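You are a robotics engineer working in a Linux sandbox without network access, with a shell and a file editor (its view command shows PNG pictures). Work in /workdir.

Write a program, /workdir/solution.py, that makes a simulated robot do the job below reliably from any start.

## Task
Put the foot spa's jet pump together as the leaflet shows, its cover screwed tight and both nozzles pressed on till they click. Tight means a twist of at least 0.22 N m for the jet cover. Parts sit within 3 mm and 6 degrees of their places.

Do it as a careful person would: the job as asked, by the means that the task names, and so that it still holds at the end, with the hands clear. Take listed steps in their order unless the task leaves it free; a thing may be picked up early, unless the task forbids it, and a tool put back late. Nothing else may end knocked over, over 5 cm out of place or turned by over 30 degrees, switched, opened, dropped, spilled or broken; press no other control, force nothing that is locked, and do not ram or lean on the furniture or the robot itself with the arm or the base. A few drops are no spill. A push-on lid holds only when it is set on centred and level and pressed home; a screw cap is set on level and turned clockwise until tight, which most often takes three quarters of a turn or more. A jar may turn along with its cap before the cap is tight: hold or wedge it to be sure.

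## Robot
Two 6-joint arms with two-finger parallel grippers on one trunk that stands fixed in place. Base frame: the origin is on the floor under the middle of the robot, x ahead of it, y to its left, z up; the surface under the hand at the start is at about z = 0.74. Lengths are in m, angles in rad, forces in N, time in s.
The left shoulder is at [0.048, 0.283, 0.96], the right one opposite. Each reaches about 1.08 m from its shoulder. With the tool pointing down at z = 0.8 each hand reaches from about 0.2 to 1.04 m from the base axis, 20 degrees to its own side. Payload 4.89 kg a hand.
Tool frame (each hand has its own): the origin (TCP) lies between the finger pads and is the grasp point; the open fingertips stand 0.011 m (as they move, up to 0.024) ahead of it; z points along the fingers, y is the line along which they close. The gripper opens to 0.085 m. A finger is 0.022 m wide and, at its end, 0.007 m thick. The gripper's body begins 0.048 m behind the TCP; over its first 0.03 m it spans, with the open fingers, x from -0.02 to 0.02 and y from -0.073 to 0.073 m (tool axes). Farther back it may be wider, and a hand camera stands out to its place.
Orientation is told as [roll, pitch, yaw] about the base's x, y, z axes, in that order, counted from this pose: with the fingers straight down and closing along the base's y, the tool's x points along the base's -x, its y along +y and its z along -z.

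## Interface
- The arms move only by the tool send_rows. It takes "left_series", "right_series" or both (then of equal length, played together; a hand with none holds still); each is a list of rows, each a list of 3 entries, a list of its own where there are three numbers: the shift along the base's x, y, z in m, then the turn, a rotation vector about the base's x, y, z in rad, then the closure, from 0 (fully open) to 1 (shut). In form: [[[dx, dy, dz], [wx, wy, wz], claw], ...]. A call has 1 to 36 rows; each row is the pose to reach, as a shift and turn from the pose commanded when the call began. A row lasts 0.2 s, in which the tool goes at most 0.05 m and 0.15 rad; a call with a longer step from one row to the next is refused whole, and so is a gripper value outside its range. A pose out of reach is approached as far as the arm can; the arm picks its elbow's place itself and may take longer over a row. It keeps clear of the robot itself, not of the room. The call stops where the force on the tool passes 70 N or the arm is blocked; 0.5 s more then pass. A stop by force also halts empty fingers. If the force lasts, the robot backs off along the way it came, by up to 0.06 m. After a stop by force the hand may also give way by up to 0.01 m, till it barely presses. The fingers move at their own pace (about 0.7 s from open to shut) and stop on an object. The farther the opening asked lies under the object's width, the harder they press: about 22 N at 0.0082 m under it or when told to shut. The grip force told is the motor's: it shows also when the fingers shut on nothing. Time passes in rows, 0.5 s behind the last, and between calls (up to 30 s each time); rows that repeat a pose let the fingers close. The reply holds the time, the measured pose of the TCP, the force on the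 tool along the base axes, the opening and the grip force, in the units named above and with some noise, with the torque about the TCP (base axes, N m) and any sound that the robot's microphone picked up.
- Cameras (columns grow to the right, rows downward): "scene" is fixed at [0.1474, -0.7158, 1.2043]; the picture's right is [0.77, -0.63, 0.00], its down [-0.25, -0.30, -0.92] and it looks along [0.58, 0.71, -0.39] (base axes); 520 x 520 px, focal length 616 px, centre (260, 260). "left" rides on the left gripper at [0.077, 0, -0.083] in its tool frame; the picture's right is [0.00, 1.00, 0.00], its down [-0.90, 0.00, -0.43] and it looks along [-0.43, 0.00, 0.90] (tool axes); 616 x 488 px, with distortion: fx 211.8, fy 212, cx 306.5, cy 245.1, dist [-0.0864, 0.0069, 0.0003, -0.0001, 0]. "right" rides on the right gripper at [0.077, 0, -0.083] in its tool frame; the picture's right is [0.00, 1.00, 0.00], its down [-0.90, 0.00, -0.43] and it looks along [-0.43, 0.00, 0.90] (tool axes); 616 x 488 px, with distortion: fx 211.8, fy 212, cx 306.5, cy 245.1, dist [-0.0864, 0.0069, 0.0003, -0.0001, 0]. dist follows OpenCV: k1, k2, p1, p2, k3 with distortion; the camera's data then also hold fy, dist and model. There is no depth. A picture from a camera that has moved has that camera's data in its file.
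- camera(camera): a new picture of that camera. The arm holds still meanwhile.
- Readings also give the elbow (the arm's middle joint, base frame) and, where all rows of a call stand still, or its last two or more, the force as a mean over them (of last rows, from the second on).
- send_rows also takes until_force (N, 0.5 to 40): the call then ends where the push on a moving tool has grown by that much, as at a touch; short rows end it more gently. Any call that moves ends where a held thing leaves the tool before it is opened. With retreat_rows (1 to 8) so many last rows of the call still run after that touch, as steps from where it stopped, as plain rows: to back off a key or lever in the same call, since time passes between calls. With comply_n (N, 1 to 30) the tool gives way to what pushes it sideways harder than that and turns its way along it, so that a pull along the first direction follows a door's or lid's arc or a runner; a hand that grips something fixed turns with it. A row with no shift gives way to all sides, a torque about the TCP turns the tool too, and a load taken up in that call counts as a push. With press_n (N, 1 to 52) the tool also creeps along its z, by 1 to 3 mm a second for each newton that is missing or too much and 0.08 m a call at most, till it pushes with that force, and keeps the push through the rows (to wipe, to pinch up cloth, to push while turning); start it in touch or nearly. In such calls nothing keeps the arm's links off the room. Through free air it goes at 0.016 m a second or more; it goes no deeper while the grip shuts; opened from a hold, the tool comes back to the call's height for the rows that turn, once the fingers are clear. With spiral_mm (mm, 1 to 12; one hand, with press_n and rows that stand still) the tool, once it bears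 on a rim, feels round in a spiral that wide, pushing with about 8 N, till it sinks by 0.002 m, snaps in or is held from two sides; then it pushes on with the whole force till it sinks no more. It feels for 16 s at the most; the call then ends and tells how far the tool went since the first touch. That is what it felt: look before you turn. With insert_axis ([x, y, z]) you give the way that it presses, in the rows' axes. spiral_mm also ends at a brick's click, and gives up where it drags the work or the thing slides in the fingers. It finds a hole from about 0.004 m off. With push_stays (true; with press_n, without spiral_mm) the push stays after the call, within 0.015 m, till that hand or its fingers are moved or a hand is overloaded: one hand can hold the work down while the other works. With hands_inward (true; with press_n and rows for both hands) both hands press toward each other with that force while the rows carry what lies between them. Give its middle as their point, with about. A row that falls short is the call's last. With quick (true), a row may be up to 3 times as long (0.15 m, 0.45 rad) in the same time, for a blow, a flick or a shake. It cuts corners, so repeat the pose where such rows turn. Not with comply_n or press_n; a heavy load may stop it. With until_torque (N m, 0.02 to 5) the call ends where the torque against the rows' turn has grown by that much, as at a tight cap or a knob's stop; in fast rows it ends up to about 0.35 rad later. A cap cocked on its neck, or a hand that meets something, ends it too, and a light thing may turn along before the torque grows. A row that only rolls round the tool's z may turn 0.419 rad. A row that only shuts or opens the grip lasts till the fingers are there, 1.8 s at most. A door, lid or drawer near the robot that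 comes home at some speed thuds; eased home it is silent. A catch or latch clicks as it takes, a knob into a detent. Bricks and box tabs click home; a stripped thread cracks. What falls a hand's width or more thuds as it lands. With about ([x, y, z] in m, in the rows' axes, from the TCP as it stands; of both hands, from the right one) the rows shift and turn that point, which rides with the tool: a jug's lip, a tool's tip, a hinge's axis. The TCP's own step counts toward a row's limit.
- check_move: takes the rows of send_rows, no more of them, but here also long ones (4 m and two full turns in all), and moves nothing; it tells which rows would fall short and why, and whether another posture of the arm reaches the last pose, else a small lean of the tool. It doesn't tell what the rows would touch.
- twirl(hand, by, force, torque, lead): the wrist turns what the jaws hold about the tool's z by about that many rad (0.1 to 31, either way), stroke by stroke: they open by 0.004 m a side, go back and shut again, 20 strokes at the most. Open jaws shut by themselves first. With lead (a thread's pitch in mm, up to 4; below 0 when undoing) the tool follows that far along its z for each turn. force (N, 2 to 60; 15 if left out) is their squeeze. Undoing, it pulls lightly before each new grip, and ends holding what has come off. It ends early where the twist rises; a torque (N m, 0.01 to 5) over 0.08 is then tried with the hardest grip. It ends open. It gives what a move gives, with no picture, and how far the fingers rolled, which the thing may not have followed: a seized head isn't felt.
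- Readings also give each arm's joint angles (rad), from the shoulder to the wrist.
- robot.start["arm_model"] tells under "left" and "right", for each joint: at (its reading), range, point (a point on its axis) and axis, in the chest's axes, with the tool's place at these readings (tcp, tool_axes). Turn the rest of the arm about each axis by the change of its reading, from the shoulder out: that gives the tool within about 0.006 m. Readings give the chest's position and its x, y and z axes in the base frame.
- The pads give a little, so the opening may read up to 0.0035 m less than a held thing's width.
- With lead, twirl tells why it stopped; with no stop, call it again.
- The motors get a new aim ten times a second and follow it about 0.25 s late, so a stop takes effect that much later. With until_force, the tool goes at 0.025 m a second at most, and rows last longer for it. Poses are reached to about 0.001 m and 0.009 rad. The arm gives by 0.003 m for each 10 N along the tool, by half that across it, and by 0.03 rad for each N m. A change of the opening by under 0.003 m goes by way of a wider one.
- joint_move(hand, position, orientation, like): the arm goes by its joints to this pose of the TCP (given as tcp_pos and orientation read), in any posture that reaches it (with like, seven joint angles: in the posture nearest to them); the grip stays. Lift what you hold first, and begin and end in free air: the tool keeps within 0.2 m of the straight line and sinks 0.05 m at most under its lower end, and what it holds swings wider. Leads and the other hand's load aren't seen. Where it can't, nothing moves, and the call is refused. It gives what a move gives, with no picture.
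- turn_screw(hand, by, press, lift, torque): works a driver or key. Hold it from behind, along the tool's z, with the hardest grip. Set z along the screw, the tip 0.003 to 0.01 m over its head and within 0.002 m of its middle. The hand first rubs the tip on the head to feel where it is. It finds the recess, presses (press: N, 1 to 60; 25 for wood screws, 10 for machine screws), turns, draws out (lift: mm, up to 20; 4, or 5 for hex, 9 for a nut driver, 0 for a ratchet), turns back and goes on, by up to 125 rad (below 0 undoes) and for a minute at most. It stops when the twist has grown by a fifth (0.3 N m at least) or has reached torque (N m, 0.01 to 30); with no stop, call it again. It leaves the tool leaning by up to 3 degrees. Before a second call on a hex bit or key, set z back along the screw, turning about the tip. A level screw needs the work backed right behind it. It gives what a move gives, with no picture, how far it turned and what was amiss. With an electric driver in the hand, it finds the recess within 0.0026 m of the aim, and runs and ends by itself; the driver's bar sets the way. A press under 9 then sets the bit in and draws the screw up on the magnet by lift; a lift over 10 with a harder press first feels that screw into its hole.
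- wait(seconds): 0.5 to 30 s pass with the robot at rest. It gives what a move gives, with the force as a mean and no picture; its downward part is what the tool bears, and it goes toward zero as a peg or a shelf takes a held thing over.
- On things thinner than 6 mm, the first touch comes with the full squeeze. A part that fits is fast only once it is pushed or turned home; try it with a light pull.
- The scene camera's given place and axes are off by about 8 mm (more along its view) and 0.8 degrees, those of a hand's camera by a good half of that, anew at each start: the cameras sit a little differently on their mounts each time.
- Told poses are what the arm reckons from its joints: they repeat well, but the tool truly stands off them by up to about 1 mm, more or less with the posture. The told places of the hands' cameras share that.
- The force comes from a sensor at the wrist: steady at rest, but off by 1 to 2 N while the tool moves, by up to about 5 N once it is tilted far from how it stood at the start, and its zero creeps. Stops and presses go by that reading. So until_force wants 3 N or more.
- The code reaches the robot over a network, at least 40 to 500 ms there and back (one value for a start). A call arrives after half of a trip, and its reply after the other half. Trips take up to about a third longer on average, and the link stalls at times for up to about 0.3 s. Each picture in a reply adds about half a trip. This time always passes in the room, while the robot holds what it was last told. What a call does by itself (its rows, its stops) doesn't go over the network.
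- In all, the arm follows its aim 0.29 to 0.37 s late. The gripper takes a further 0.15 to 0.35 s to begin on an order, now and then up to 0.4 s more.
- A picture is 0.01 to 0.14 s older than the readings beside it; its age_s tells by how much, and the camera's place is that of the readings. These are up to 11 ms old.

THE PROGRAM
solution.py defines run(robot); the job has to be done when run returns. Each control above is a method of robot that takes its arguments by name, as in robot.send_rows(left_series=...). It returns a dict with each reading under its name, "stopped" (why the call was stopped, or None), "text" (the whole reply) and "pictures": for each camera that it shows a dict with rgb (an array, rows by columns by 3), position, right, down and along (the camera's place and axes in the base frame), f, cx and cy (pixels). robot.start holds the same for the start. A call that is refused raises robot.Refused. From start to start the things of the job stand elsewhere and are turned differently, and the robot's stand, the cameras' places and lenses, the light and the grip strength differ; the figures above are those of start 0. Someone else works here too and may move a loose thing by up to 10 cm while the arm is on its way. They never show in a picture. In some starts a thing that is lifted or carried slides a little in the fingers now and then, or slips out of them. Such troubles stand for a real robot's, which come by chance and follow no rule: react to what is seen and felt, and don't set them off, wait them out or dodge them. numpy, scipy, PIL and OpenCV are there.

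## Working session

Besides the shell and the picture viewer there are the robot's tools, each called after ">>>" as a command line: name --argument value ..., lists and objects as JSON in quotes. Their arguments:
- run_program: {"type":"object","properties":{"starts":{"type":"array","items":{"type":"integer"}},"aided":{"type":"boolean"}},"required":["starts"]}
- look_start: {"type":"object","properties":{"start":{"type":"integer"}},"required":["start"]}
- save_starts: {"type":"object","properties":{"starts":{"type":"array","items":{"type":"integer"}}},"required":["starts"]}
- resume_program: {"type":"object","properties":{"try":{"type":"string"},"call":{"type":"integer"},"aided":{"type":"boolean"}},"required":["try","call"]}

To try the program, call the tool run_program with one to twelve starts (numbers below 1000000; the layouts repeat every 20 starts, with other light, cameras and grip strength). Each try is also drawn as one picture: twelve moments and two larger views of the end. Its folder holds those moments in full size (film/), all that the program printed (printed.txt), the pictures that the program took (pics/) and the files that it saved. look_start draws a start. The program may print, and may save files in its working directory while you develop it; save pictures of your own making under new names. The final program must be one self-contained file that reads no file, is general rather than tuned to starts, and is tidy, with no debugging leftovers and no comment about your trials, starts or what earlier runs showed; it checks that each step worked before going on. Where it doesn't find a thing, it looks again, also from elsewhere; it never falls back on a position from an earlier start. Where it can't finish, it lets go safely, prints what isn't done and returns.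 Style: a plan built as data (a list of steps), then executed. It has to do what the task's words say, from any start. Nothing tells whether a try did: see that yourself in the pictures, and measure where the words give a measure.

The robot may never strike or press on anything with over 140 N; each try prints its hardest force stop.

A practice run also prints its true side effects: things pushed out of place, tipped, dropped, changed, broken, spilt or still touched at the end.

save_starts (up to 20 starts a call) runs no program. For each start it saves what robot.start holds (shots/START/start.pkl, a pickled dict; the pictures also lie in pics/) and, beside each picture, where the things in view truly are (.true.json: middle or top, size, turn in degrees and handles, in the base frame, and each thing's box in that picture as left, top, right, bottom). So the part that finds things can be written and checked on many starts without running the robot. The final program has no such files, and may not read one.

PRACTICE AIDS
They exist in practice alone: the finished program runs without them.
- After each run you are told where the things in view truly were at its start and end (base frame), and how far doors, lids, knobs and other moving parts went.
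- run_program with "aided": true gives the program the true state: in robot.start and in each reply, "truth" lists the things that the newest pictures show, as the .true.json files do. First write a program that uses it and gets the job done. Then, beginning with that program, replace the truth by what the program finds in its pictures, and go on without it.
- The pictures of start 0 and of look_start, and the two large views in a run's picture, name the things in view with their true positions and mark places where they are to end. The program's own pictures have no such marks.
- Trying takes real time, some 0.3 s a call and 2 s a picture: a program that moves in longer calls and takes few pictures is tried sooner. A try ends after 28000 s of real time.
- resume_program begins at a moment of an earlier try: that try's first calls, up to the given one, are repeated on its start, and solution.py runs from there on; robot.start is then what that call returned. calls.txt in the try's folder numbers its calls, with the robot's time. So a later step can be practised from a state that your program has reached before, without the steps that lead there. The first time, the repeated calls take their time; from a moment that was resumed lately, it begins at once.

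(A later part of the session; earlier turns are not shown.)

```bash
cd /workdir && head -c 29000 src/c_job.py
```

```text
# ---------------------------------------------------------------- what is known of the bench

MIDDLE = np.array([0.72, 0.05])     # of the hands' common reach
LOOKOUTS = ((0.04, -0.05), (0.20, -0.10), (0.02, -0.20), (0.20, 0.10), (0.02, 0.20), (-0.15, 0.20),
            (0.12, 0.38), (-0.18, 0.01), (-0.15, -0.25), (0.12, -0.42))    # from the housing
LOOKOUT_Z = 1.0
TWISTS = (0.0, 1.2, -1.2, 2.2, -2.2)    # a new try comes with the wrist turned anew
SIZES = {"block": (0.040, 0.018), **{p.name: (p.radius, p.height)
                                     for p in (SHAFT, BUSH, IMPELLER, SCREEN, COVER, NOZZLE)}}
SURE, FAINT = 0.68, 0.4             # scores of sightings


@dataclass
class Sighting:
    name: str
    xy: np.ndarray
    score: float


class Bench:
    """The two hands, and where things were last seen."""

    def __init__(self, robot):
        self.hands = {side: Hand(robot, side) for side in ("left", "right")}
        self.hand = self.hands["right"]     # the one at work
        self.housing = MIDDLE
        self.plate_yaw = None
        self.spout_yaw = None               # of the tight cover
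        self.leaflet = np.zeros((0, 3))
        self.seen = []                      # sightings, the surest first
        self.upset = False                  # whether the part that is due may have fallen over
        self.setbacks = 0

    @property
    def twist(self):
        return TWISTS[self.setbacks % len(TWISTS)]

    def use(self, hand):
        """Sends every hand but this one to rest."""
        for other in self.hands.values():
            if other is not hand and np.linalg.norm(other.aim - other.rest) > 0.01:
                other.travel(other.rest, pose(other.bearing(other.rest)))
        self.hand = hand or self.hand
        return hand

    def pump_stretch(self, hand):
        far_spout = self.housing + SPOUT_ARM * unit(self.housing - hand.shoulder[:2])
        return hand.stretch(at(far_spout, RIM_Z + 0.055), pose(0))

    def fitters(self):
        """The hands that reach all over the pump."""
        limit = max(MAX_STRETCH - 0.005, min(map(self.pump_stretch, self.hands.values())))
        return [hand for hand in self.hands.values() if self.pump_stretch(hand) <= limit]

    def fitter(self):
        return self.use(self.hand if self.hand in self.fitters() else self.fitters()[0])

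    def goal(self, hand, spout):
        """The axis of the housing (0) or of a spout (1 or -1), as this hand reckons it."""
        return hand.housing + (spout and spout * SPOUT_ARM * heading(self.spout_yaw)[:2])

    def look_from(self, lookout):
        hand = self.use(self.hands["left" if lookout[1] > 0 else "right"])
        hand.travel(hand.in_reach(at(self.housing + lookout, LOOKOUT_Z), pose(0)), pose(0), FULL_GAP)
        return hand.look()

    def fixed_posts(self):
        """The pump and the leaflet, as upright cylinders (x, y, top, radius)."""
        pump = (*self.housing, RIM_Z if self.spout_yaw is None else NOZZLE.home + NOZZLE.height, 0.05)
        return np.array([pump] + [(*point, 0.012) for point in self.leaflet])

    def posts(self):
        """The same with the loose things."""
        loose = [(*s.xy, TABLE_Z + SIZES[s.name][1], SIZES[s.name][0] + 0.002)
                 for s in self.seen if s.score > SURE]
        return np.vstack([self.fixed_posts(), *loose])

    def in_sight(self, view, xy):
        place = at(xy, TABLE_Z + 0.01)
        ray = place + np.linspace(0, 1, 30)[:, None] * (view.eye - place)
        return (np.isfinite(view.sample(view.colour, place[None, None])).all() and not view.hidden(place)
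                and apart(place, view.eye) < view.eye[2] - TABLE_Z + 0.25
                and post_distance(self.fixed_posts(), ray).min() > 0)

    def note(self, view):
        """Takes in the loose things that this view shows, and doubts those that it ought to show."""
        new = [Sighting(name, xy, score if self.in_sight(view, xy) else score / 2)
               for name in SIZES if self.upset or name != "shaft" for score, xy in spot(view, name)]
        new = [s for s in new if s.score > FAINT and apart(s.xy, self.housing) > 0.055]
        for old in self.seen:
            near = self.in_sight(view, old.xy) and apart(old.xy, view.eye) < 0.2
            old.score *= 0.65 if near else 0.99
        ranked, self.seen = sorted(self.seen + new, key=lambda s: -s.score), []
        for s in ranked:
            if all(s.name != other.name or apart(s.xy, other.xy) > 0.02 for other in self.seen):
                self.seen.append(s)
        return view

    def forget(self, place, radius):
        self.seen = [s for s in self.seen if apart(s.xy, place) > radius]

    def search(self, part):
        """Yields sightings that may be this part, and looks from more sides when they run out."""
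        names, tried = (part.name, "block") if part is SHAFT else (part.name,), []
        for lookout, least in ((None, SURE), *product(LOOKOUTS, [SURE]), (None, FAINT)):
            if lookout:
                self.note(self.look_from(lookout))
            while fresh := [s for s in self.seen if s.name in names and s.score > least
                            and sum(apart(s.xy, xy) < 0.015 for xy in tried) < 1 + (s.score > SURE)]:
                tried.append(fresh[0].xy)
                yield fresh[0]
                self.setbacks += 1
                if len(tried) > 15:
                    return


# ---------------------------------------------------------------- taking parts up

LEANS = (0.0, 0.15, -0.15, 0.3, -0.3, 0.45, -0.45, 0.6, 0.78)
SET_DOWN_LEAN = 1.3                 # about as far as a hand can lean at the table, camera on top
UPRIGHT = 0.3                       # a part that is tilted more has fallen over
SPARE_GAP = 0.022                   # round a part that is to be gripped
LOOSE_GAP = 0.008                   # round a part that is let go


@dataclass
class Grip:
    """A way to grip a part. A fallen part's top is tilted towards the hand's camera."""
    part: Part
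    foot: np.ndarray
    yaw: float
    tilt: float = 0.0
    lean: float = 0.0
    hand: Hand = None

    @property
    def turn(self):
        return pose(self.yaw, self.lean)

    @property
    def width(self):
        return 2 * self.part.radius if self.tilt else self.part.width

    @property
    def gap(self):
        return min(FULL_GAP, self.width + SPARE_GAP)

    @property
    def tcp(self):
        shape, tip, dip = SHAPES[self.part.name], tip_length(self.width), abs(np.sin(self.lean))
        if self.tilt:
            tips = self.foot + pose(self.yaw, self.tilt).apply(shape.hold * MM * UP) - self.turn.apply(0.005 * UP)
            lowest = self.foot[2] - shape.depth(self.tilt) + 0.0012 + FINGER_HALF * dip
            return at(tips, max(tips[2], lowest)) + self.turn.apply(tip * UP)
        back = np.clip(0.02 * self.lean, -0.006, 0.006)     # towards the fingers' low corner
        height = self.part.grip + (FINGER_HALF - abs(back)) * dip
        return self.foot + height * UP + self.turn.apply([back, 0, tip])


def crowding(clearance):
    return 30 * max(0, 0.02 - clearance) + 200 * max(0, 0.006 - clearance)


def best_grip(bench, hands, grips):
    """Of these grips, the one with the most room and the least ado, with its hand and lean."""
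    part, posts, fitters, rated = grips[0].part, bench.posts(), bench.fitters(), []
    for hand, grip, lean in product(hands, grips, LEANS):
        bearing = hand.bearing(grip.foot + pose(grip.yaw, lean).apply(hand.tool * UP))
        twist = wrap(grip.yaw - bearing)
        grip = replace(grip, yaw=bearing + np.clip(twist, -MAX_TWIST, MAX_TWIST), lean=lean, hand=hand)
        tcp, turn = grip.tcp, grip.turn
        stretch = hand.stretch(tcp, turn)
        if stretch > MAX_STRETCH - 0.005:
            continue
        lean_needed = grip.tilt - np.radians(SHAPES[part.name].steady) - SET_DOWN_LEAN
        cost = (stretch + abs(lean) + 4 * max(0, lean_needed - lean) + 0.5 * bool(lean or hand not in fitters)
                + 0.1 * (hand is not bench.hand) + 0.02 * abs(twist - bench.twist)
                + 2 * max(0, abs(twist) - MAX_TWIST))
        if not rated or cost < rated[-1][0]:
            on_the_way = (tcp + hand.in_reach(at(tcp, TRAVEL_Z), turn)) / 2
            clearance = min(hand.room(posts, place, turn, grip.gap) for place in (tcp, on_the_way))
            cost += crowding(clearance)
            if clearance > -0.02 and (not rated or cost < rated[-1][0]):
                rated.append((cost, grip))
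    if not rated:
        raise Trouble(f"no hand can get at the {part.name}")
    return rated[-1][1]


def upright_grips(part, foot, spouts=None):
    yaws = [yaw for yaw in around(32) if spouts is None or abs(wrap(yaw - spouts, np.pi)) < 0.5]
    return [Grip(part, foot, yaw) for yaw in yaws]


def fallen_grips(part, foot, yaw, tilt):
    if 2 * part.radius > FULL_GAP:
        raise Trouble(f"the {part.name} has turned over, and is too wide to be gripped like that")
    if tilt > np.pi - 0.15:
        return [Grip(part, foot, yaw, np.pi) for yaw in around(32)]
    grips = [Grip(part, foot, yaw, tilt)]
    if part in (SHAFT, BUSH):           # their two ends are alike
        grips.append(Grip(part, foot + pose(yaw, tilt).apply(part.height * UP), yaw + np.pi, np.pi - tilt))
    return grips


def hover(hand, place, turn, z=TRAVEL_Z):
    hand.travel(hand.in_reach(at(place, z), turn), turn, FULL_GAP)


def close_on(hand, tcp, width):
    """Goes down round something and grips it."""
    if hand.lower(tcp, step=0.004):
        if hand.pos[2] > tcp[2] + 0.003:
            raise Trouble("the fingers met something on their way down")
        hand.move(hand.aim + 0.001 * UP)
    hand.set_gap(0)
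    if abs(hand.gap - width) > 0.004:
        raise Trouble("the fingers did not close on the part")


def pick_up(grip, spouts=None):
    hand = grip.hand
    hand.move(hand.in_reach(grip.tcp + (0.03 if grip.tilt else 0.017) * UP, grip.turn), grip.turn, grip.gap)
    close_on(hand, grip.tcp, grip.width)
    held = grip.turn.inv().apply(grip.foot - hand.pos) * [1, 0, 1]
    hand.load = Load(grip.part, held, grip.lean - grip.tilt, 0.0 if spouts is None else spouts - grip.yaw)
    hand.move(hand.aim + 0.015 * UP, speed=0.08)
    return hand


def examine(hand, part, xy):
    """Looks at a part from three sides to tell how it lies."""
    views = []
    for twist in (-2.0, 0.0, 2.0):
        turn = pose(hand.bearing(xy) + twist)
        (hand.move if views else hand.travel)(hand.in_reach(at(xy, RIM_Z + 0.045), turn), turn, FULL_GAP)
        views.append(hand.look())
    return resting_pose(views, part, xy)


def take(bench, part, sighting):
    """Looks closely at a sighting; if the part is there, returns the hand that has taken it up."""
    xy, rest = sighting.xy, TABLE_Z + 0.006 * (sighting.name == "block")
    edges = BARE_SHAFT_EDGES if sighting.name == "shaft" else part.edges
    bench.forget(xy, part.radius + 0.008)
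    grip = best_grip(bench, bench.hands.values(), upright_grips(part, at(xy, rest)))
    hand = bench.use(grip.hand)
    hover(hand, xy, grip.turn)
    view = bench.note(hand.look())
    xy = next((s.xy for s in bench.seen if s.name == sighting.name and apart(s.xy, xy) < 0.02), xy)
    bench.forget(xy, part.radius + 0.008)
    if bench.upset:
        xy, yaw, tilt, contrast = examine(hand, part, xy)
        if contrast < 0.45:
            return None
        if tilt > UPRIGHT:
            grip = best_grip(bench, [hand], fallen_grips(part, xy, yaw, tilt))
            hover(hand, grip.tcp, grip.turn)
            return pick_up(grip)
    foot, agreement = measure(view, edges, at(xy, rest), 0.008)
    if agreement < 0.35:
        return None
    spouts = spout_yaw(view, foot) if part is COVER else None
    grip = best_grip(bench, [hand], upright_grips(part, foot, spouts))
    hover(hand, foot, grip.turn)
    close = hand.in_reach(grip.tcp + (part.height - part.grip + 0.012) * UP, grip.turn)
    hand.move(close, grip.turn, FULL_GAP if part.radius > 0.03 else grip.gap)
    grip.foot, agreement = measure(hand.look(), edges, foot, 0.006)
    if agreement > (0.7 if part is NOZZLE else 0.4):
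        return pick_up(grip, spouts)
    hover(hand, foot, grip.turn, LOOKOUT_Z - 0.03)
    bench.note(hand.look())
    return None


def set_down_pose(load):
    """The lean at which the load stands on the table as upright as it can, and the TCP from there."""
    for lean in np.linspace(max(load.lean, -1.45), 0, 80):
        turn = pose(0, lean)
        tcp = SHAPES[load.part.name].depth(lean - load.lean) * UP - turn.apply(load.foot)
        if tcp[2] + (turn.apply(BODY[:, :3])[:, 2] - BODY[:, 3]).min() > 0.004:
            break
    return lean, tcp


def set_aside(bench, hand):
    """Stands the held part on a free place from which it can be taken to the pump."""
    part, posts, fitters, places = hand.load.part, bench.posts(), bench.fitters(), []
    lean, offset = set_down_pose(hand.load)
    for foot in at(MIDDLE - [0.09, 0], TABLE_Z) + grid((0.18, 0.03), (0.36, 0.03), (0, 1)):
        level = pose(hand.bearing(foot))
        turn, tcp = level * pose(0, lean), foot + level.apply(offset)
        stretch = max(hand.stretch(at(tcp, TRAVEL_Z), turn), hand.stretch(at(tcp, TRAVEL_Z), level),
                      min(fitter.stretch(at(foot, TRAVEL_Z), level) for fitter in fitters))
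        free = (apart(posts, foot) - posts[:, 3]).min() - part.radius
        clearance = min(hand.room(posts, tcp + 0.02 * UP, turn, hand.gap + SPARE_GAP) / 2, free / 3)
        cost = crowding(clearance) + 50 * max(0, stretch - 0.95) + 0.1 * apart(foot, hand.aim)
        places.append((cost, foot, tcp, level, turn))
    _, foot, tcp, level, turn = min(places, key=lambda place: place[0])
    hand.travel(at(tcp, TRAVEL_Z), level)
    hand.travel(tcp + 0.035 * UP, turn)
    if not hand.lower(tcp + 0.006 * UP, step=0.005):
        hand.lower(tcp - 0.003 * UP, 3.0, 0.0007)
    let_go(hand, SPARE_GAP)
    hand.move(hand.aim, level)
    bench.upset |= part is SHAFT
    bench.seen.insert(0, Sighting(part.name, foot[:2], 1.0))


def let_go(hand, spare=LOOSE_GAP):
    hand.set_gap(hand.gap + spare)
    hand.move(hand.in_reach(at(hand.aim, max(hand.aim[2], TRAVEL_Z)), hand.turn))


def fetch(bench, part):
    """Returns a hand that holds the part upright and reaches the pump with it."""
    for _ in range(6):
        hand = next(filter(None, (take(bench, part, sighting) for sighting in bench.search(part))), None)
        if hand is None:
            raise Trouble(f"the {part.name} was not found")
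        if hand.load.lean == 0 and hand in bench.fitters():
            return hand
        set_aside(bench, hand)
    raise Trouble(f"the {part.name} could not be stood up")


# ---------------------------------------------------------------- the steps

RIM_VIEWS = ((0.05, 0.103, 0.0), (0.0, 0.043, 1.3), (0.0, 0.043, 0.0), (0.0, 0.043, -1.3))
FEELS = sorted((shift for shift in grid((0.0036, 0.0012), (0.0024, 0.0012), (0, 1))
                if np.hypot(shift[0], 1.4 * shift[1]) < 0.0038),
               key=lambda shift: np.hypot(shift[0], 1.4 * shift[1]))
HEIGHT_TOLERANCE = 0.0015
SNAP_FORCE, PRESS_FORCE, TOUCH_FORCE = 16.0, 22.0, 6.0
SNUG_TWIST, TIGHT_TWIST = 0.15, 0.36


def find_pump(bench):
    for lookout in LOOKOUTS:
        found = spot(bench.look_from(lookout), "housing")
        if found and found[0][0] > 0.55:
            bench.housing = found[0][1]
            return
    raise Trouble("the pump was not found")


def survey(bench, side):
    """Measures this hand's camera against the housing's rim, then looks the bench over with it."""
    hand, views, rims = bench.use(bench.hands[side]), [], []
    bearing = hand.bearing(bench.housing)
    for ahead, height, twist in RIM_VIEWS:
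        turn = pose(bearing + twist + bench.twist / 4)
        middle = np.mean(rims, 0) if rims else bench.housing
        place = hand.in_reach(at(middle, RIM_Z + height) + ahead * heading(bearing), turn)
        (hand.move if views else hand.travel)(place, turn, FULL_GAP)
        views.append(hand.look())
        rims.append(measure(views[-1], RIM_EDGES, at(middle, RIM_Z), 0.022, 0.015)[0])
    mount, housing, agreement = fit_housing(views, rims, hand.mount)
    if agreement < 0.5:
        find_pump(bench)
        raise Trouble("the housing's rim was not made out")
    hand.mount, hand.housing, bench.housing = mount, housing, housing
    bench.plate_yaw, bench.leaflet = plate_yaw(views[0], housing), leaflet_face(views[0], housing)
    for lookout in LOOKOUTS[1:5]:
        if (lookout[1] > 0) == (side == "left"):
            bench.note(bench.look_from(lookout))


def feel_in(hand, part, goal):
    """Lowers the held part to its seat, trying places close by if it catches."""
    held, fall = hand.turn.apply(hand.load.foot), part.catch - part.seat
    clear, stops = hand.aim[2], []

    def sink(shift):
        tcp = at(goal, part.seat) + hand.turn.apply(shift) - held
        if stops:
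            hand.move(at(hand.aim, clear))
            hand.move(at(tcp, clear))
        hand.lower(tcp - 0.004 * UP, step=0.0015)
        return hand.pos[2] - tcp[2]

    for shift in FEELS:
        stops.append(sink(shift))
        if stops[-1] < fall / 2 or np.ptp(stops) > 0.6 * fall:
            break
    deepest = next(i for i, stop in enumerate(stops) if stop < min(stops) + 0.0005)
    if deepest < len(stops) - 1:
        sink(FEELS[deepest])


def fit(bench, part, spout=0):
    """Fetches a part and sets it in its place."""
    hand = fetch(bench, part)
    goal = bench.goal(hand, spout)
    yaw = bearing = hand.bearing(goal)
    if part is COVER:
        yaw = bench.plate_yaw + THREAD_TURN - hand.load.yaw
    if part is NOZZLE:
        yaw = bench.spout_yaw
    turn = pose(bearing + wrap(yaw - bearing, np.pi))
    hand.travel(at(goal, part.catch + 0.007) - turn.apply(hand.load.foot), turn)
    feel_in(hand, part, goal)
    if part is NOZZLE:
        hand.lower(hand.aim - 0.02 * UP, SNAP_FORCE, 0.001)
    let_go(hand)


def feel_foot(bench, part, spout, lowest):
    """Pushes on the top of a part in the pump; returns its foot's z, or None if it is not there."""
    hand = bench.fitter()
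    goal, gap = bench.goal(hand, spout), max(0.002, part.width - LOOSE_GAP)
    bearing, reach = hand.bearing(goal), part.height + tip_length(gap)
    yaw = bench.spout_yaw if spout else hand.turn.as_euler("xyz")[2]
    hand.travel(at(goal, TRAVEL_Z), pose(bearing + wrap(yaw - bearing, np.pi)))
    hand.set_gap(gap)
    hand.move(at(goal, part.catch + reach + 0.008))
    if hand.lower(at(goal, lowest + reach - 0.004), TOUCH_FORCE) and part is NOZZLE:
        hand.lower(hand.aim - 0.02 * UP, PRESS_FORCE, 0.001)
    z = hand.pos[2] - reach
    let_go(hand)
    return z if z > lowest - 2 * HEIGHT_TOLERANCE else None


def pinch(hand, part, foot, twist):
    """Centres and rights a part that has caught, by a short grip at its top."""
    turn = pose(hand.bearing(foot) + twist)
    top = foot + (part.height + tip_length(part.width)) * UP
    hand.travel(top + 0.012 * UP, turn, part.width + 2 * LOOSE_GAP)
    hand.lower(top - 0.006 * UP)
    hand.set_gap(0)
    let_go(hand)


def is_home(bench, part, spout=0):
    """Pushes the part home and feels its height. One that stands too high is righted."""
    for twist in (0.0, np.pi / 2, 0.0, -np.pi / 2, None):
        z = feel_foot(bench, part, spout, part.home)
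        if z is None or z < part.home + HEIGHT_TOLERANCE:
            return z is not None
        if twist is not None:
            pinch(bench.hand, part, at(bench.goal(bench.hand, spout), z), twist)
    raise Stuck(f"the {part.name} does not go home")


def look_at_spouts(bench, hand, z):
    """The direction of the spouts of the cover on the housing, whose foot is at this z."""
    yaw = hand.bearing(hand.housing) + bench.twist / 2
    hand.travel(hand.in_reach(at(hand.housing, TRAVEL_Z) + 0.06 * heading(yaw), pose(yaw)), pose(yaw), FULL_GAP)
    return spout_yaw(hand.look(), at(hand.housing, z))


def tighten(hand, slack, steps):
    """Turns on in small steps; returns whether the twist grew from slack to a tight one."""
    for _ in range(steps):
        hand.play(0 * UP, -0.03 * UP, (0.5, 1))
        if hand.twist - slack > TIGHT_TWIST:
            return True
    return False


THREAD_TURN = np.radians(530)
PITCH = (COVER.seat - COVER_TIGHT_Z) / THREAD_TURN


def reach_round_boss(bench, hand, z, height, gap):
    """Opens the hand over the cover, between its spouts, with the wrist wound back for a stroke."""
    bearing = hand.bearing(hand.housing)
    twist = (look_at_spouts(bench, hand, z) - bearing - MAX_TWIST) % np.pi + MAX_TWIST - np.pi
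    tcp = at(hand.housing, z + height + tip_length(COVER.width))
    hand.move(hand.in_reach(at(tcp, TRAVEL_Z), hand.turn), pose(bearing + twist), gap)
    hand.move(at(tcp, z + COVER.height + 0.028))
    return tcp, twist


def screw_cover(bench):
    """Turns the cover by its boss, stroke by stroke, until it is tight."""
    hand, z = bench.fitter(), feel_foot(bench, COVER, 0, COVER_TIGHT_Z)
    if z is None:
        raise Stuck("the cover is no longer on the housing")
    for _ in range(6):
        tcp, twist = reach_round_boss(bench, hand, z, COVER.grip, COVER.width + 0.012)
        slack, stroke = hand.twist, min(np.pi, twist + MAX_TWIST - 0.4)
        close_on(hand, tcp, COVER.width)
        snug = hand.play(-PITCH * stroke * UP * (z > COVER_TIGHT_Z), -stroke * UP,
                         np.arange(1, 25) / 24, until_torque=SNUG_TWIST)
        z = max(COVER_TIGHT_Z, z - PITCH * stroke)
        tight = snug and tighten(hand, slack, 12)
        let_go(hand)
        if snug:
            break
    if not tight:
        # The pads slide on the boss: the sides of the open fingers push the spouts round instead.
        tcp, _ = reach_round_boss(bench, hand, z, 0.012, 0.057)
        hand.lower(tcp)
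        hand.play(0 * UP, -0.9 * UP, np.arange(1, 9) / 8, until_torque=SNUG_TWIST)
        tight = tighten(hand, slack, 30)
        hand.play(0 * UP, 0.2 * UP, (0.5, 1))
        let_go(hand)
    if not tight:
        raise Trouble("the twist did not rise far enough")
    bench.spout_yaw = look_at_spouts(bench, hand, COVER_TIGHT_Z)


def cover_is_tight(bench):
    if bench.spout_yaw is None:
        return False
    z = feel_foot(bench, COVER, 0, COVER_TIGHT_Z)
    if z is None or z > COVER_TIGHT_Z + HEIGHT_TOLERANCE:
        raise Stuck("the cover is tight but not down on its seat")
    return True


def stand_clear(bench):
    bench.use(None)


# ---------------------------------------------------------------- the plan

@dataclass(frozen=True)
class Step:
    """An action raises Trouble if it fails. Where there is a check, that decides."""
    text: str
    action: Callable
    check: Callable = None
    arguments: tuple = ()


PLAN = [
    Step("find the pump", find_pump),
    Step("look the bench over from the right", survey, None, ("right",)),
    Step("look the bench over from the left", survey, None, ("left",)),
    Step("stand the shaft in the housing", fit, is_home, (SHAFT,)),
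    Step("slide the thrust bush onto the shaft", fit, is_home, (BUSH,)),
    Step("slide the impeller onto the shaft", fit, is_home, (IMPELLER,)),
    Step("lay the hair screen on its ledge", fit, is_home, (SCREEN,)),
    Step("set the jet cover on", fit, is_home, (COVER,)),
    Step("screw the jet cover tight", screw_cover, cover_is_tight),
    Step("press the first nozzle on", fit, is_home, (NOZZLE, 1)),
    Step("press the second nozzle on", fit, is_home, (NOZZLE, -1)),
    Step("take the hands clear", stand_clear),
]
TRIES = 5


def carry_out(bench, step, troubles):
    """Tries a step until it has worked; returns whether it has."""

    def attempt(function, *arguments):
        try:
            return function(bench, *arguments) is not False
        except troubles as trouble:
            print(f"Trouble at '{step.text}': {trouble}")
            bench.setbacks += 1
            bench.upset = True
            empty_hand(bench, troubles)
            return False

    bench.upset = False
    for _ in range(TRIES):
        done = attempt(step.action, *step.arguments)
        if attempt(step.check, *step.arguments) if step.check else done:
            return True
    return False


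def empty_hand(bench, troubles):
    """Puts down what the hand at work holds, and lifts it clear."""
    for _ in range(TRIES):
        with suppress(*troubles):
            return set_aside(bench, bench.hand) if bench.hand.load else let_go(bench.hand)


def run(robot):
    bench, troubles, steps = Bench(robot), (Trouble, robot.Refused), list(PLAN)
    try:
        while steps and carry_out(bench, steps[0], troubles):
            steps.pop(0)
    except Stuck as reason:
        print(f"Giving up: {reason}")
    if steps:
        empty_hand(bench, troubles)
        with suppress(*troubles):
            stand_clear(bench)
        print("Not done: " + "; ".join(step.text for step in steps))
    else:
        print("The jet pump is assembled.")
```

```bash
cd /workdir && tail -c +29001 src/c_job.py; cat my/ld.py
```

```text
import sys,glob,pickle,os; sys.path.insert(0,'/workdir/src')
exec(open('/workdir/src/a_vision.py').read())
np.set_printoptions(precision=4,suppress=True,linewidth=170)
NAMES={'block':'drying block','bush':'thrust bush','impeller':'impeller','screen':'hair screen','cover':'jet cover','nozzle':'jet nozzle','shaft':'ceramic shaft'}
def logs(*pats):
    for d in sorted(sum([glob.glob(f'/workdir/runs/{p}*' if '_' not in p else f'/workdir/runs/{p}') for p in pats],[])):
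        L=pickle.load(open(d+'/log.pkl','rb'))
        files=sorted((f for f in glob.glob(d+'/pics/*.png') if not os.path.basename(f).startswith('000') and 'scene' not in f),key=lambda f:int(os.path.basename(f).split('_')[0]))
        files=files[len(files)-len(L):]
        for e,f in zip(L,files): e['file']=f; e['run']=os.path.basename(d)
        yield L
def rgb(e): return cv2.imread(e['file'])[:,:,::-1].copy()
def view(e):
    p=dict(e['pic']); p['rgb']=rgb(e)
    v=View(p,e['tcp'],Rotation.from_rotvec(e['turn']),e['gap'],e['mount']); v.rgb=p['rgb']; return v
def truth(e,name,near=None):
    T=[t for t in e['truth'] if t['name']==NAMES[name]]
    return min(T,key=lambda t:np.linalg.norm(np.array(t['centre'])-(e['tcp'] if near is None else near))) if T else None
def crop(v,P,size,n=200,marks=None,label=None):
    d=unit(np.array(P)-v.eye); ex=-unit(v.axes[:,0]-d*(d@v.axes[:,0])); ey=np.cross(d,ex)
    u,w=np.meshgrid(np.arange(n)-n/2,np.arange(n)-n/2)
    m=v.project(P+(u[...,None]*ex+w[...,None]*ey)*size/n).astype(np.float32)
    im=cv2.remap(v.rgb,m,None,cv2.INTER_CUBIC); im=np.ascontiguousarray((255*(im/255)**.65).astype(np.uint8))
    if marks is not None:
        for q in marks:
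            r=q-v.eye; r=r*np.linalg.norm(P-v.eye)/(r@d); a,b=int(round(r@ex*n/size+n/2)),int(round(r@ey*n/size+n/2))
            if 0<=a<n and 0<=b<n: im[b,a]=(255,255,0)
    if label: cv2.putText(im,label,(2,12),0,0.4,(255,255,0))
    return im
def sheet(ims,cols,name='a'):
    ims=list(ims)+[np.zeros_like(ims[0])]*(-len(ims)%cols)
    cv2.imwrite(f'/workdir/my/{name}.png',np.vstack([np.hstack(ims[i:i+cols]) for i in range(0,len(ims),cols)])[:,:,::-1])
```

>>> run_program --starts '[1,2,3,5]' --aided true

```text
start 1: the program ran to its end; ended at 1546 s after 775 calls; force stops 0; side effects: none; picture: runs/015_start1/film.png
truly, at the start (base frame, m): ceramic shaft middle [0.546, 0.113, 0.765], turned -98.0 degrees; thrust bush middle [0.607, 0.38, 0.744], turned 48.0 degrees; impeller middle [0.784, 0.25, 0.751], turned -108.0 degrees; hair screen middle [0.659, -0.134, 0.748], turned -138.0 degrees; jet cover middle [0.695, -0.304, 0.754], turned 173.0 degrees; jet nozzle middle [0.529, -0.254, 0.749], turned -89.0 degrees; jet nozzle middle [0.749, -0.095, 0.749], turned -107.0 degrees; drying block middle [0.546, 0.113, 0.749], turned -98.0 degrees
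truly, at the end (base frame, m): jet cover middle [0.657, 0.06, 0.853], turned 88.0 degrees; jet nozzle middle [0.658, 0.096, 0.86], turned -69.0 degrees; jet nozzle middle [0.449, -0.31, 0.749], turned -109.0 degrees
Trouble at 'stand the shaft in the housing': sabotage
Trouble at 'stand the shaft in the housing': the fingers met something on their way down
Trouble at 'stand the shaft in the housing': it slipped out of the fingers
Trouble at 'slide the thrust bush onto the shaft': sabotage
Trouble at 'slide the impeller onto the shaft': the left arm does not reach that far
Trouble at 'lay the hair screen on its ledge': the right arm does not reach that far
Trouble at 'press the first nozzle on': sabotage
Trouble at 'press the second nozzle on': the right arm did not get where it was sent (None)
Trouble at 'press the second nozzle on': the right arm did not get where it was sent (None)
Trouble at 'press the second nozzle on': the right arm does not reach that far
Trouble at 'press the second nozzle on': the right arm does not reach that far
Trouble at 'press the second nozzle on': the right arm does not reach that far
Trouble at 'press the second nozzle on': the right arm does not reach that far
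Not done: press the second nozzle on; take the hands clear

start 2: the program ran to its end; ended at 1286 s after 688 calls; force stops 0; side effects: none; picture: runs/015_start2/film.png
truly, at the start (base frame, m): ceramic shaft middle [0.775, 0.241, 0.765], turned -74.0 degrees; thrust bush middle [0.894, 0.065, 0.744], turned 30.0 degrees; impeller middle [0.607, 0.105, 0.751], turned 168.0 degrees; hair screen middle [0.64, -0.012, 0.748], turned 5.0 degrees; jet cover middle [0.856, -0.073, 0.754], turned 43.0 degrees; jet nozzle middle [0.733, -0.084, 0.749], turned 26.0 degrees; jet nozzle middle [0.792, -0.215, 0.749], turned 108.0 degrees; drying block middle [0.775, 0.241, 0.749], turned -74.0 degrees
truly, at the end (base frame, m): jet cover middle [0.757, 0.06, 0.853], turned -92.0 degrees; jet nozzle middle [0.755, 0.024, 0.86], turned 14.0 degrees; jet nozzle middle [0.758, 0.096, 0.86], turned 116.0 degrees
Trouble at 'stand the shaft in the housing': sabotage
Trouble at 'slide the thrust bush onto the shaft': sabotage
Trouble at 'slide the impeller onto the shaft': the left arm does not reach that far
Trouble at 'lay the hair screen on its ledge': the left arm does not reach that far
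Trouble at 'press the first nozzle on': sabotage
Trouble at 'press the second nozzle on': the nozzle was not found
Trouble at 'press the second nozzle on': the right arm does not reach that far
The jet pump is assembled.

start 3: the program ran to its end; ended at 401 s after 191 calls; force stops 0; side effects: none; picture: runs/015_start3/film.png
truly, at the start (base frame, m): ceramic shaft middle [0.58, 0.239, 0.765], turned -124.0 degrees; thrust bush middle [0.602, 0.019, 0.744], turned 91.0 degrees; impeller middle [0.712, -0.014, 0.751], turned 170.0 degrees; hair screen middle [0.806, 0.277, 0.748], turned 132.0 degrees; jet cover middle [0.669, -0.122, 0.754], turned 73.0 degrees; jet nozzle middle [0.835, 0.105, 0.749], turned 56.0 degrees; jet nozzle middle [0.766, -0.122, 0.749], turned 73.0 degrees; drying block middle [0.58, 0.239, 0.749], turned -124.0 degrees
truly, at the end (base frame, m): ceramic shaft middle [0.443, 0.428, 0.744], turned -67.0 degrees; thrust bush middle [0.602, 0.019, 0.744], turned 91.0 degrees; impeller middle [0.712, -0.014, 0.751], turned 170.0 degrees; hair screen middle [0.806, 0.277, 0.748], turned 132.0 degrees; jet cover middle [0.669, -0.122, 0.754], turned 73.0 degrees; jet nozzle middle [0.533, 0.252, 0.749], turned -61.0 degrees; jet nozzle middle [0.766, -0.122, 0.749], turned 73.0 degrees
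Trouble at 'stand the shaft in the housing': sabotage
Trouble at 'stand the shaft in the housing': the fingers met something on their way down
Trouble at 'stand the shaft in the housing': the fingers did not close on the part
Trouble at 'stand the shaft in the housing': the fingers met something on their way down
Trouble at 'stand the shaft in the housing': it slipped out of the fingers
Not done: stand the shaft in the housing; slide the thrust bush onto the shaft; slide the impeller onto the shaft; lay the hair screen on its ledge; set the jet cover on; screw the jet cover tight; press the first nozzle on; press the second nozzle on; take the hands clear

start 5: the program ran to its end; ended at 1457 s after 631 calls; force stops 0; side effects: none; picture: runs/015_start5/film.png
truly, at the start (base frame, m): ceramic shaft middle [0.666, 0.135, 0.765], turned -92.0 degrees; thrust bush middle [0.657, 0.203, 0.744], turned 137.0 degrees; impeller middle [0.823, 0.209, 0.751], turned -131.0 degrees; hair screen middle [0.81, -0.044, 0.748], turned -80.0 degrees; jet cover middle [0.761, -0.349, 0.754], turned 52.0 degrees; jet nozzle middle [0.815, -0.21, 0.749], turned 25.0 degrees; jet nozzle middle [0.57, -0.22, 0.749], turned 158.0 degrees; drying block middle [0.666, 0.135, 0.749], turned -92.0 degrees
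truly, at the end (base frame, m): ceramic shaft middle [0.442, 0.432, 0.744], turned -105.0 degrees; thrust bush middle [0.657, 0.203, 0.744], turned 137.0 degrees; impeller middle [0.823, 0.209, 0.751], turned -131.0 degrees; hair screen middle [0.81, -0.044, 0.748], turned -80.0 degrees; jet cover middle [0.761, -0.349, 0.754], turned 52.0 degrees; jet nozzle middle [0.815, -0.21, 0.749], turned 25.0 degrees; jet nozzle middle [0.57, -0.22, 0.749], turned 158.0 degrees
Trouble at 'stand the shaft in the housing': sabotage
Trouble at 'stand the shaft in the housing': no hand can get at the shaft
Trouble at 'stand the shaft in the housing': the shaft was not found
Trouble at 'stand the shaft in the housing': no hand can get at the shaft
Trouble at 'stand the shaft in the housing': no hand can get at the shaft
Not done: stand the shaft in the housing; slide the thrust bush onto the shaft; slide the impeller onto the shaft; lay the hair screen on its ledge; set the jet cover on; screw the jet cover tight; press the first nozzle on; press the second nozzle on; take the hands clear
```

View /workdir/start0/pics/000_scene.png

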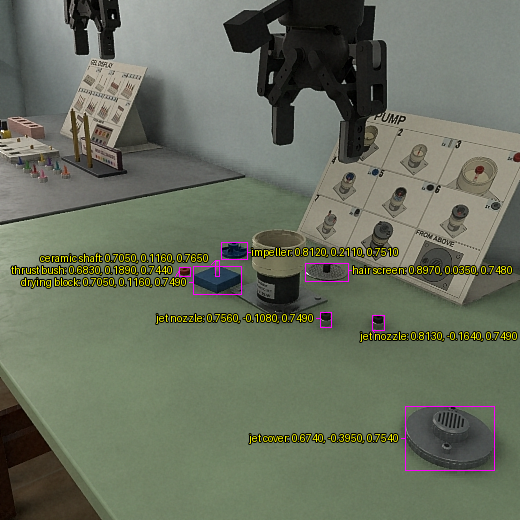

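```bash
cd /workdir && awk '/==== stand the shaft/{p=1} /==== slide the thrust/{p=0} p' runs/015_start3/notes.txt | cut -c1-230
```

```text
30 ==== stand the shaft in the housing
30 best_grip (. . ()) -> (left 0 0 0) 
32 measure (. (. .) [0.58 0.238 0.746] 0.008) -> ([0.5796 0.2387 0.746] 0.9796) ((0.58 0.239 0.765) -124 0)
32 best_grip (. (left) ()) -> (left -0 0 0) 
35 measure (. (. .) [0.5796 0.2387 0.746] 0.006) -> ([0.58 0.2387 0.746] 0.9388) ((0.58 0.239 0.765) -124 0)
37 lower (left [0.58 0.2387 0.7941]) -> False ([0.5799 0.239 0.7946] [0.1 -0.1 0.5] None)
38 set_gap (left 0) -> None (0.0079 33.2)
39 take (. shaft (block [0.58 0.238] 0.9843)) -> left 
44 set_gap (left 0.0379) -> None (0.0376 0)
47 LANDED shaft ((0.443 0.428 0.744) -67 90)
48 set_gap (left 0.0456) -> None (0.0455 0.1)
51 set_gap (left 0.002) -> None (0.0017 0.1)
53 lower (left [0.7068 0.1097 0.8569] 6) -> False ([0.7069 0.1096 0.8571] [0 0.1 0.3] None)
54 set_gap (left 0.0097) -> None (0.0092 0)
55 feel_foot (. shaft 0 0.799) -> None 
58 best_grip (. . ()) -> (left 1.178 0 0) 
69 resting_pose ((. . .) shaft [0.58 0.24]) -> ([0.6178 0.2331 0.7569] 0.9881 1.584 0.6181) ((0.443 0.428 0.744) -67 90)
69 best_grip (. (left) ()) -> (left 0.9881 0.3 1.584) 
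73 lower (left [0.5998 0.2059 0.7798]) -> True ([0.6004 0.206 0.7833] [-0.5 0.2 1.3] None)
73 !! take (. shaft (block [0.58 0.236] 0.9897)) the fingers met something on their way down
74 set_gap (left 0.0384) -> None (0.0383 0.1)
77 set_gap (left 0.002) -> None (0.0023 0.2)
79 lower (left [0.7068 0.1097 0.8569] 6) -> False ([0.7068 0.1097 0.8571] [-0.1 0.1 0.4] None)
80 set_gap (left 0.0103) -> None (0.0106 0.1)
81 feel_foot (. shaft 0 0.799) -> None 
81 best_grip (. . ()) -> (left -1.374 0 0) 
90 resting_pose ((. . .) shaft [0.864 0.06]) -> ([0.835 0.0937 0.7435] -1.869 1.042 0.5949) ((0.443 0.428 0.744) -67 90)
90 best_grip (. (left) ()) -> (left -1.869 0 1.042) 
95 lower (left [0.8419 0.116 0.7762]) -> False ([0.8416 0.1161 0.7759] [-0.1 -0.2 0.6] None)
96 set_gap (left 0) -> None (0.0145 32.5)
96 !! take (. shaft (shaft [0.864 0.06] 0.7951)) the fingers did not close on the part
97 set_gap (left 0.0225) -> None (0.0224 0.1)
101 set_gap (left 0.002) -> None (0.0013 0)
103 lower (left [0.7068 0.1097 0.8569] 6) -> False ([0.707 0.1094 0.8568] [0.1 0.2 0.7] None)
104 set_gap (left 0.0093) -> None (0.0099 0.1)
105 feel_foot (. shaft 0 0.799) -> None 
105 best_grip (. . ()) -> (left -0.7854 0.78 0) 
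114 resting_pose ((. . .) shaft [0.674 0.168]) -> ([0.7013 0.1536 0.7673] 0.7448 1.164 0.3592) ((0.443 0.428 0.744) -67 90)
114 take (. shaft (shaft [0.674 0.168] 0.8794)) -> None 
114 best_grip (. . ()) -> (right 1.571 0.6 0) 
126 resting_pose ((. . .) shaft [0.708 0.05]) -> ([0.676 0.0797 0.7656] 2.766 1.233 0.3407) ((0.443 0.428 0.744) -67 90)
126 take (. shaft (shaft [0.708 0.05] 0.7836)) -> None 
126 best_grip (. . ()) -> (left -0.9817 0 0) 
138 resting_pose ((. . .) shaft [0.8 0.242]) -> ([0.8003 0.288 0.741] 1.847 0.9393 0.378) ((0.443 0.428 0.744) -67 90)
138 take (. shaft (shaft [0.8 0.242] 0.6958)) -> None 
138 best_grip (. . ()) -> (left 1.178 0 0) 
149 resting_pose ((. . .) shaft [0.58 0.238]) -> ([0.6168 0.2318 0.7573] 0.9865 1.587 0.6193) ((0.443 0.428 0.744) -67 90)
149 best_grip (. (left) ()) -> (left 0.9865 0.3 1.587) 
153 lower (left [0.5988 0.2046 0.7801]) -> True ([0.5994 0.2049 0.7834] [-0.8 0 1.3] None)
153 !! take (. shaft (block [0.582 0.24] 0.9855)) the fingers met something on their way down
154 set_gap (left 0.0384) -> None (0.0383 0.1)
157 set_gap (left 0.002) -> None (0.0013 0.2)
159 lower (left [0.7068 0.1097 0.8569] 6) -> False ([0.707 0.1095 0.8568] [-0.3 0 0.7] None)
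160 set_gap (left 0.0093) -> None (0.0083 0.1)
161 feel_foot (. shaft 0 0.799) -> None 
161 best_grip (. . ()) -> (left -1.374 0 0) 
170 resting_pose ((. . .) shaft [0.864 0.06]) -> ([0.841 0.0911 0.7455] -1.449 1.581 0.5794) ((0.443 0.428 0.744) -67 90)
170 best_grip (. (left) ()) -> (left -1.449 0.3 1.581) 
175 lower (left [0.8371 0.1235 0.7686]) -> False ([0.8375 0.1236 0.7687] [0 -0.6 0.6] None)
176 set_gap (left 0) -> None (0.0116 32.6)
177 take (. shaft (shaft [0.864 0.06] 0.7707)) -> left 
177 set_down_pose (.) -> (-1.281 [0.0247 0 0.0326]) 
180   >> (heard: thud)
180 !! set_aside (. left) it slipped out of the fingers
181 set_gap (left 0.008) -> None (0.0079 0)
184 set_gap (left 0.002) -> None (0.0023 0)
186 lower (left [0.7068 0.1097 0.8569] 6) -> False ([0.707 0.1095 0.8566] [-0.3 0 0.6] None)
187 set_gap (left 0.0103) -> None (0.0106 0.1)
188 feel_foot (. shaft 0 0.799) -> None 
189 set_gap (left 0.0186) -> None (0.0185 0)
191 cpu 20.84 t 401.4
```

```bash
cd /workdir && awk '/==== stand the shaft/{p=1} /==== slide the thrust/{p=0} p' runs/015_start1/notes.txt | cut -c1-230
```

```text
30 ==== stand the shaft in the housing
30 best_grip (. . ()) -> (left -0.3927 0 0) 
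32 measure (. (. .) [0.546 0.112 0.746] 0.008) -> ([0.5461 0.1131 0.746] 1) ((0.546 0.113 0.765) -98 0)
32 best_grip (. (left) ()) -> (left -0.3927 0 0) 
35 measure (. (. .) [0.5461 0.1131 0.746] 0.006) -> ([0.5466 0.1135 0.746] 0.9592) ((0.546 0.113 0.765) -98 0)
37 lower (left [0.5466 0.1135 0.7941]) -> False ([0.5464 0.1137 0.7938] [0.1 -0.2 0.2] None)
38 set_gap (left 0) -> None (0.008 41)
39 take (. shaft (block [0.548 0.114] 0.9816)) -> left 
44 set_gap (left 0.038) -> None (0.0376 0)
47 LANDED shaft ((0.448 0.209 0.744) -4 90)
48 set_gap (left 0.0456) -> None (0.0456 0)
51 set_gap (left 0.002) -> None (0.0012 0.1)
53 lower (left [0.6573 0.0599 0.8569] 6) -> False ([0.6573 0.0596 0.8566] [0.5 0.4 -0.1] None)
54 set_gap (left 0.0092) -> None (0.0088 0.1)
55 feel_foot (. shaft 0 0.799) -> None 
58 best_grip (. . ()) -> (left 0.3927 0 0) 
69 resting_pose ((. . .) shaft [0.546 0.114]) -> ([0.5774 0.0844 0.7428] -1.714 1.036 0.5079) ((0.448 0.209 0.744) -4 90)
69 best_grip (. (left) ()) -> (left -1.714 0.6 1.036) 
74 lower (left [0.5822 0.118 0.7723]) -> True ([0.5821 0.1182 0.7828] [-1.3 0 -1.1] None)
74 !! take (. shaft (block [0.548 0.114] 0.9801)) the fingers met something on their way down
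75 set_gap (left 0.0384) -> None (0.0384 0)
78 set_gap (left 0.002) -> None (0.0008 0)
80 lower (left [0.6573 0.0599 0.8569] 6) -> False ([0.6573 0.0593 0.8568] [0.1 0.5 -0.1] None)
81 set_gap (left 0.0088) -> None (0.008 0)
82 feel_foot (. shaft 0 0.799) -> None 
82 best_grip (. . ()) -> (left -1.374 0 0) 
91 resting_pose ((. . .) shaft [0.446 0.21]) -> ([0.4462 0.1899 0.745] -1.641 1.565 0.7882) ((0.448 0.209 0.744) -4 90)
91 best_grip (. (left) ()) -> (left -1.641 0.3 1.565) 
96 lower (left [0.4485 0.2224 0.7685]) -> False ([0.4486 0.222 0.7688] [-0.4 0.5 -1] None)
97 set_gap (left 0) -> None (0.0076 41.2)
98 take (. shaft (shaft [0.446 0.206] 0.855)) -> left 
98 set_down_pose (.) -> (-1.265 [0.0237 0 0.0324]) 
99   >> (heard: thud, thud stopped in row 6 (left hand): the held thing left the tool; the commanded pose is now the measured one)
99 !! set_aside (. left) it slipped out of the fingers
100 set_gap (left 0.008) -> None (0.008 0.1)
103 set_gap (left 0.002) -> None (0.0016 0)
105 lower (left [0.6573 0.0599 0.8569] 6) -> False ([0.6571 0.0596 0.8566] [0.4 0.4 -0.1] None)
106 set_gap (left 0.0096) -> None (0.0096 0.1)
107 feel_foot (. shaft 0 0.799) -> None 
107 best_grip (. . ()) -> (right 2.553 0 0) 
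119 resting_pose ((. . .) shaft [0.628 -0.11]) -> ([0.647 -0.1415 0.7464] -2.429 1.587 0.3748) ((0.442 0.232 0.744) -2 90)
119 take (. shaft (shaft [0.628 -0.11] 0.7996)) -> None 
119 best_grip (. . ()) -> (right -2.356 0 0) 
130 resting_pose ((. . .) shaft [0.532 -0.382]) -> ([0.5204 -0.4053 0.7407] 0.7701 0.0442 0.1065) ((0.442 0.232 0.744) -2 90)
130 take (. shaft (shaft [0.532 -0.382] 0.7784)) -> None 
130 best_grip (. . ()) -> (right -0.7854 0 0) 
141 resting_pose ((. . .) shaft [0.386 -0.568]) -> ([0.4278 -0.5662 0.7651] 0.3866 1.624 0.0899) ((0.442 0.232 0.744) -2 90)
141 take (. shaft (shaft [0.386 -0.568] 0.7173)) -> None 
144 best_grip (. . ()) -> (left 0.3927 0 0) 
155 resting_pose ((. . .) shaft [0.546 0.112]) -> ([0.5471 0.113 0.7382] 0.5796 0.0314 0.3666) ((0.442 0.232 0.744) -2 90)
155 take (. shaft (block [0.548 0.112] 0.9807)) -> None 
155 best_grip (. . ()) -> (left -1.571 0 0) 
166 resting_pose ((. . .) shaft [0.44 0.23]) -> ([0.4405 0.2129 0.7452] -1.597 1.573 0.7736) ((0.442 0.232 0.744) -2 90)
166 best_grip (. (left) ()) -> (left -1.597 0.3 1.573) 
171 lower (left [0.4414 0.2455 0.7686]) -> False ([0.4416 0.2458 0.7687] [-1 0.2 -0.6] None)
172 set_gap (left 0) -> None (0.0076 41)
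173 take (. shaft (shaft [0.44 0.244] 0.8114)) -> left 
173 set_down_pose (.) -> (-1.273 [0.0234 0 0.0329]) 
178 lower (left [0.4734 0.2585 0.7789]) -> False ([0.4736 0.258 0.7792] [0.1 -1.5 -1.3] (foot 0.7463))
179 lower (left [0.4734 0.2585 0.7699] 3 0.0007) -> True ([0.4735 0.2579 0.7719] [0.7 -1.1 -0.4] (foot 0.739))
180 set_gap (left 0.0296) -> None (0.0292 0.1)
182 set_aside (. left) -> None 
182 best_grip (. . ()) -> (left -1.178 0 0) 
191 resting_pose ((. . .) shaft [0.45 0.252]) -> ([0.4495 0.2593 0.741] -0.3918 0.0412 0.5188) None
191 measure (. (. .) [0.4495 0.2593 0.74] 0.008) -> ([0.4481 0.2603 0.74] 0.8852) 
191 best_grip (. (left) ()) -> (left -1.178 0 0) 
196 measure (. (. .) [0.4481 0.2603 0.74] 0.006) -> ([0.4487 0.2601 0.74] 0.7541) 
198 lower (left [0.4487 0.2601 0.7881]) -> False ([0.4484 0.2595 0.7881] [-0.4 0.4 -0.2] None)
199 set_gap (left 0) -> None (0.008 40.8)
200 take (. shaft (shaft [0.45 0.26] 1)) -> left 
204 lower (left [0.6577 0.0598 0.8431]) -> True ([0.6573 0.0599 0.8465] [0.1 0.7 0] (foot 0.7984))
205 set_gap (left 0.016) -> None (0.0164 0.1)
208 set_gap (left 0.002) -> None (0.0012 0.1)
210 lower (left [0.6573 0.0599 0.8569] 6) -> True ([0.6575 0.0596 0.8604] [-0.2 0.2 0.2] None)
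211 set_gap (left 0.0088) -> None (0.008 0)
212 feel_foot (. shaft 0 0.799) -> 0.7985 
```

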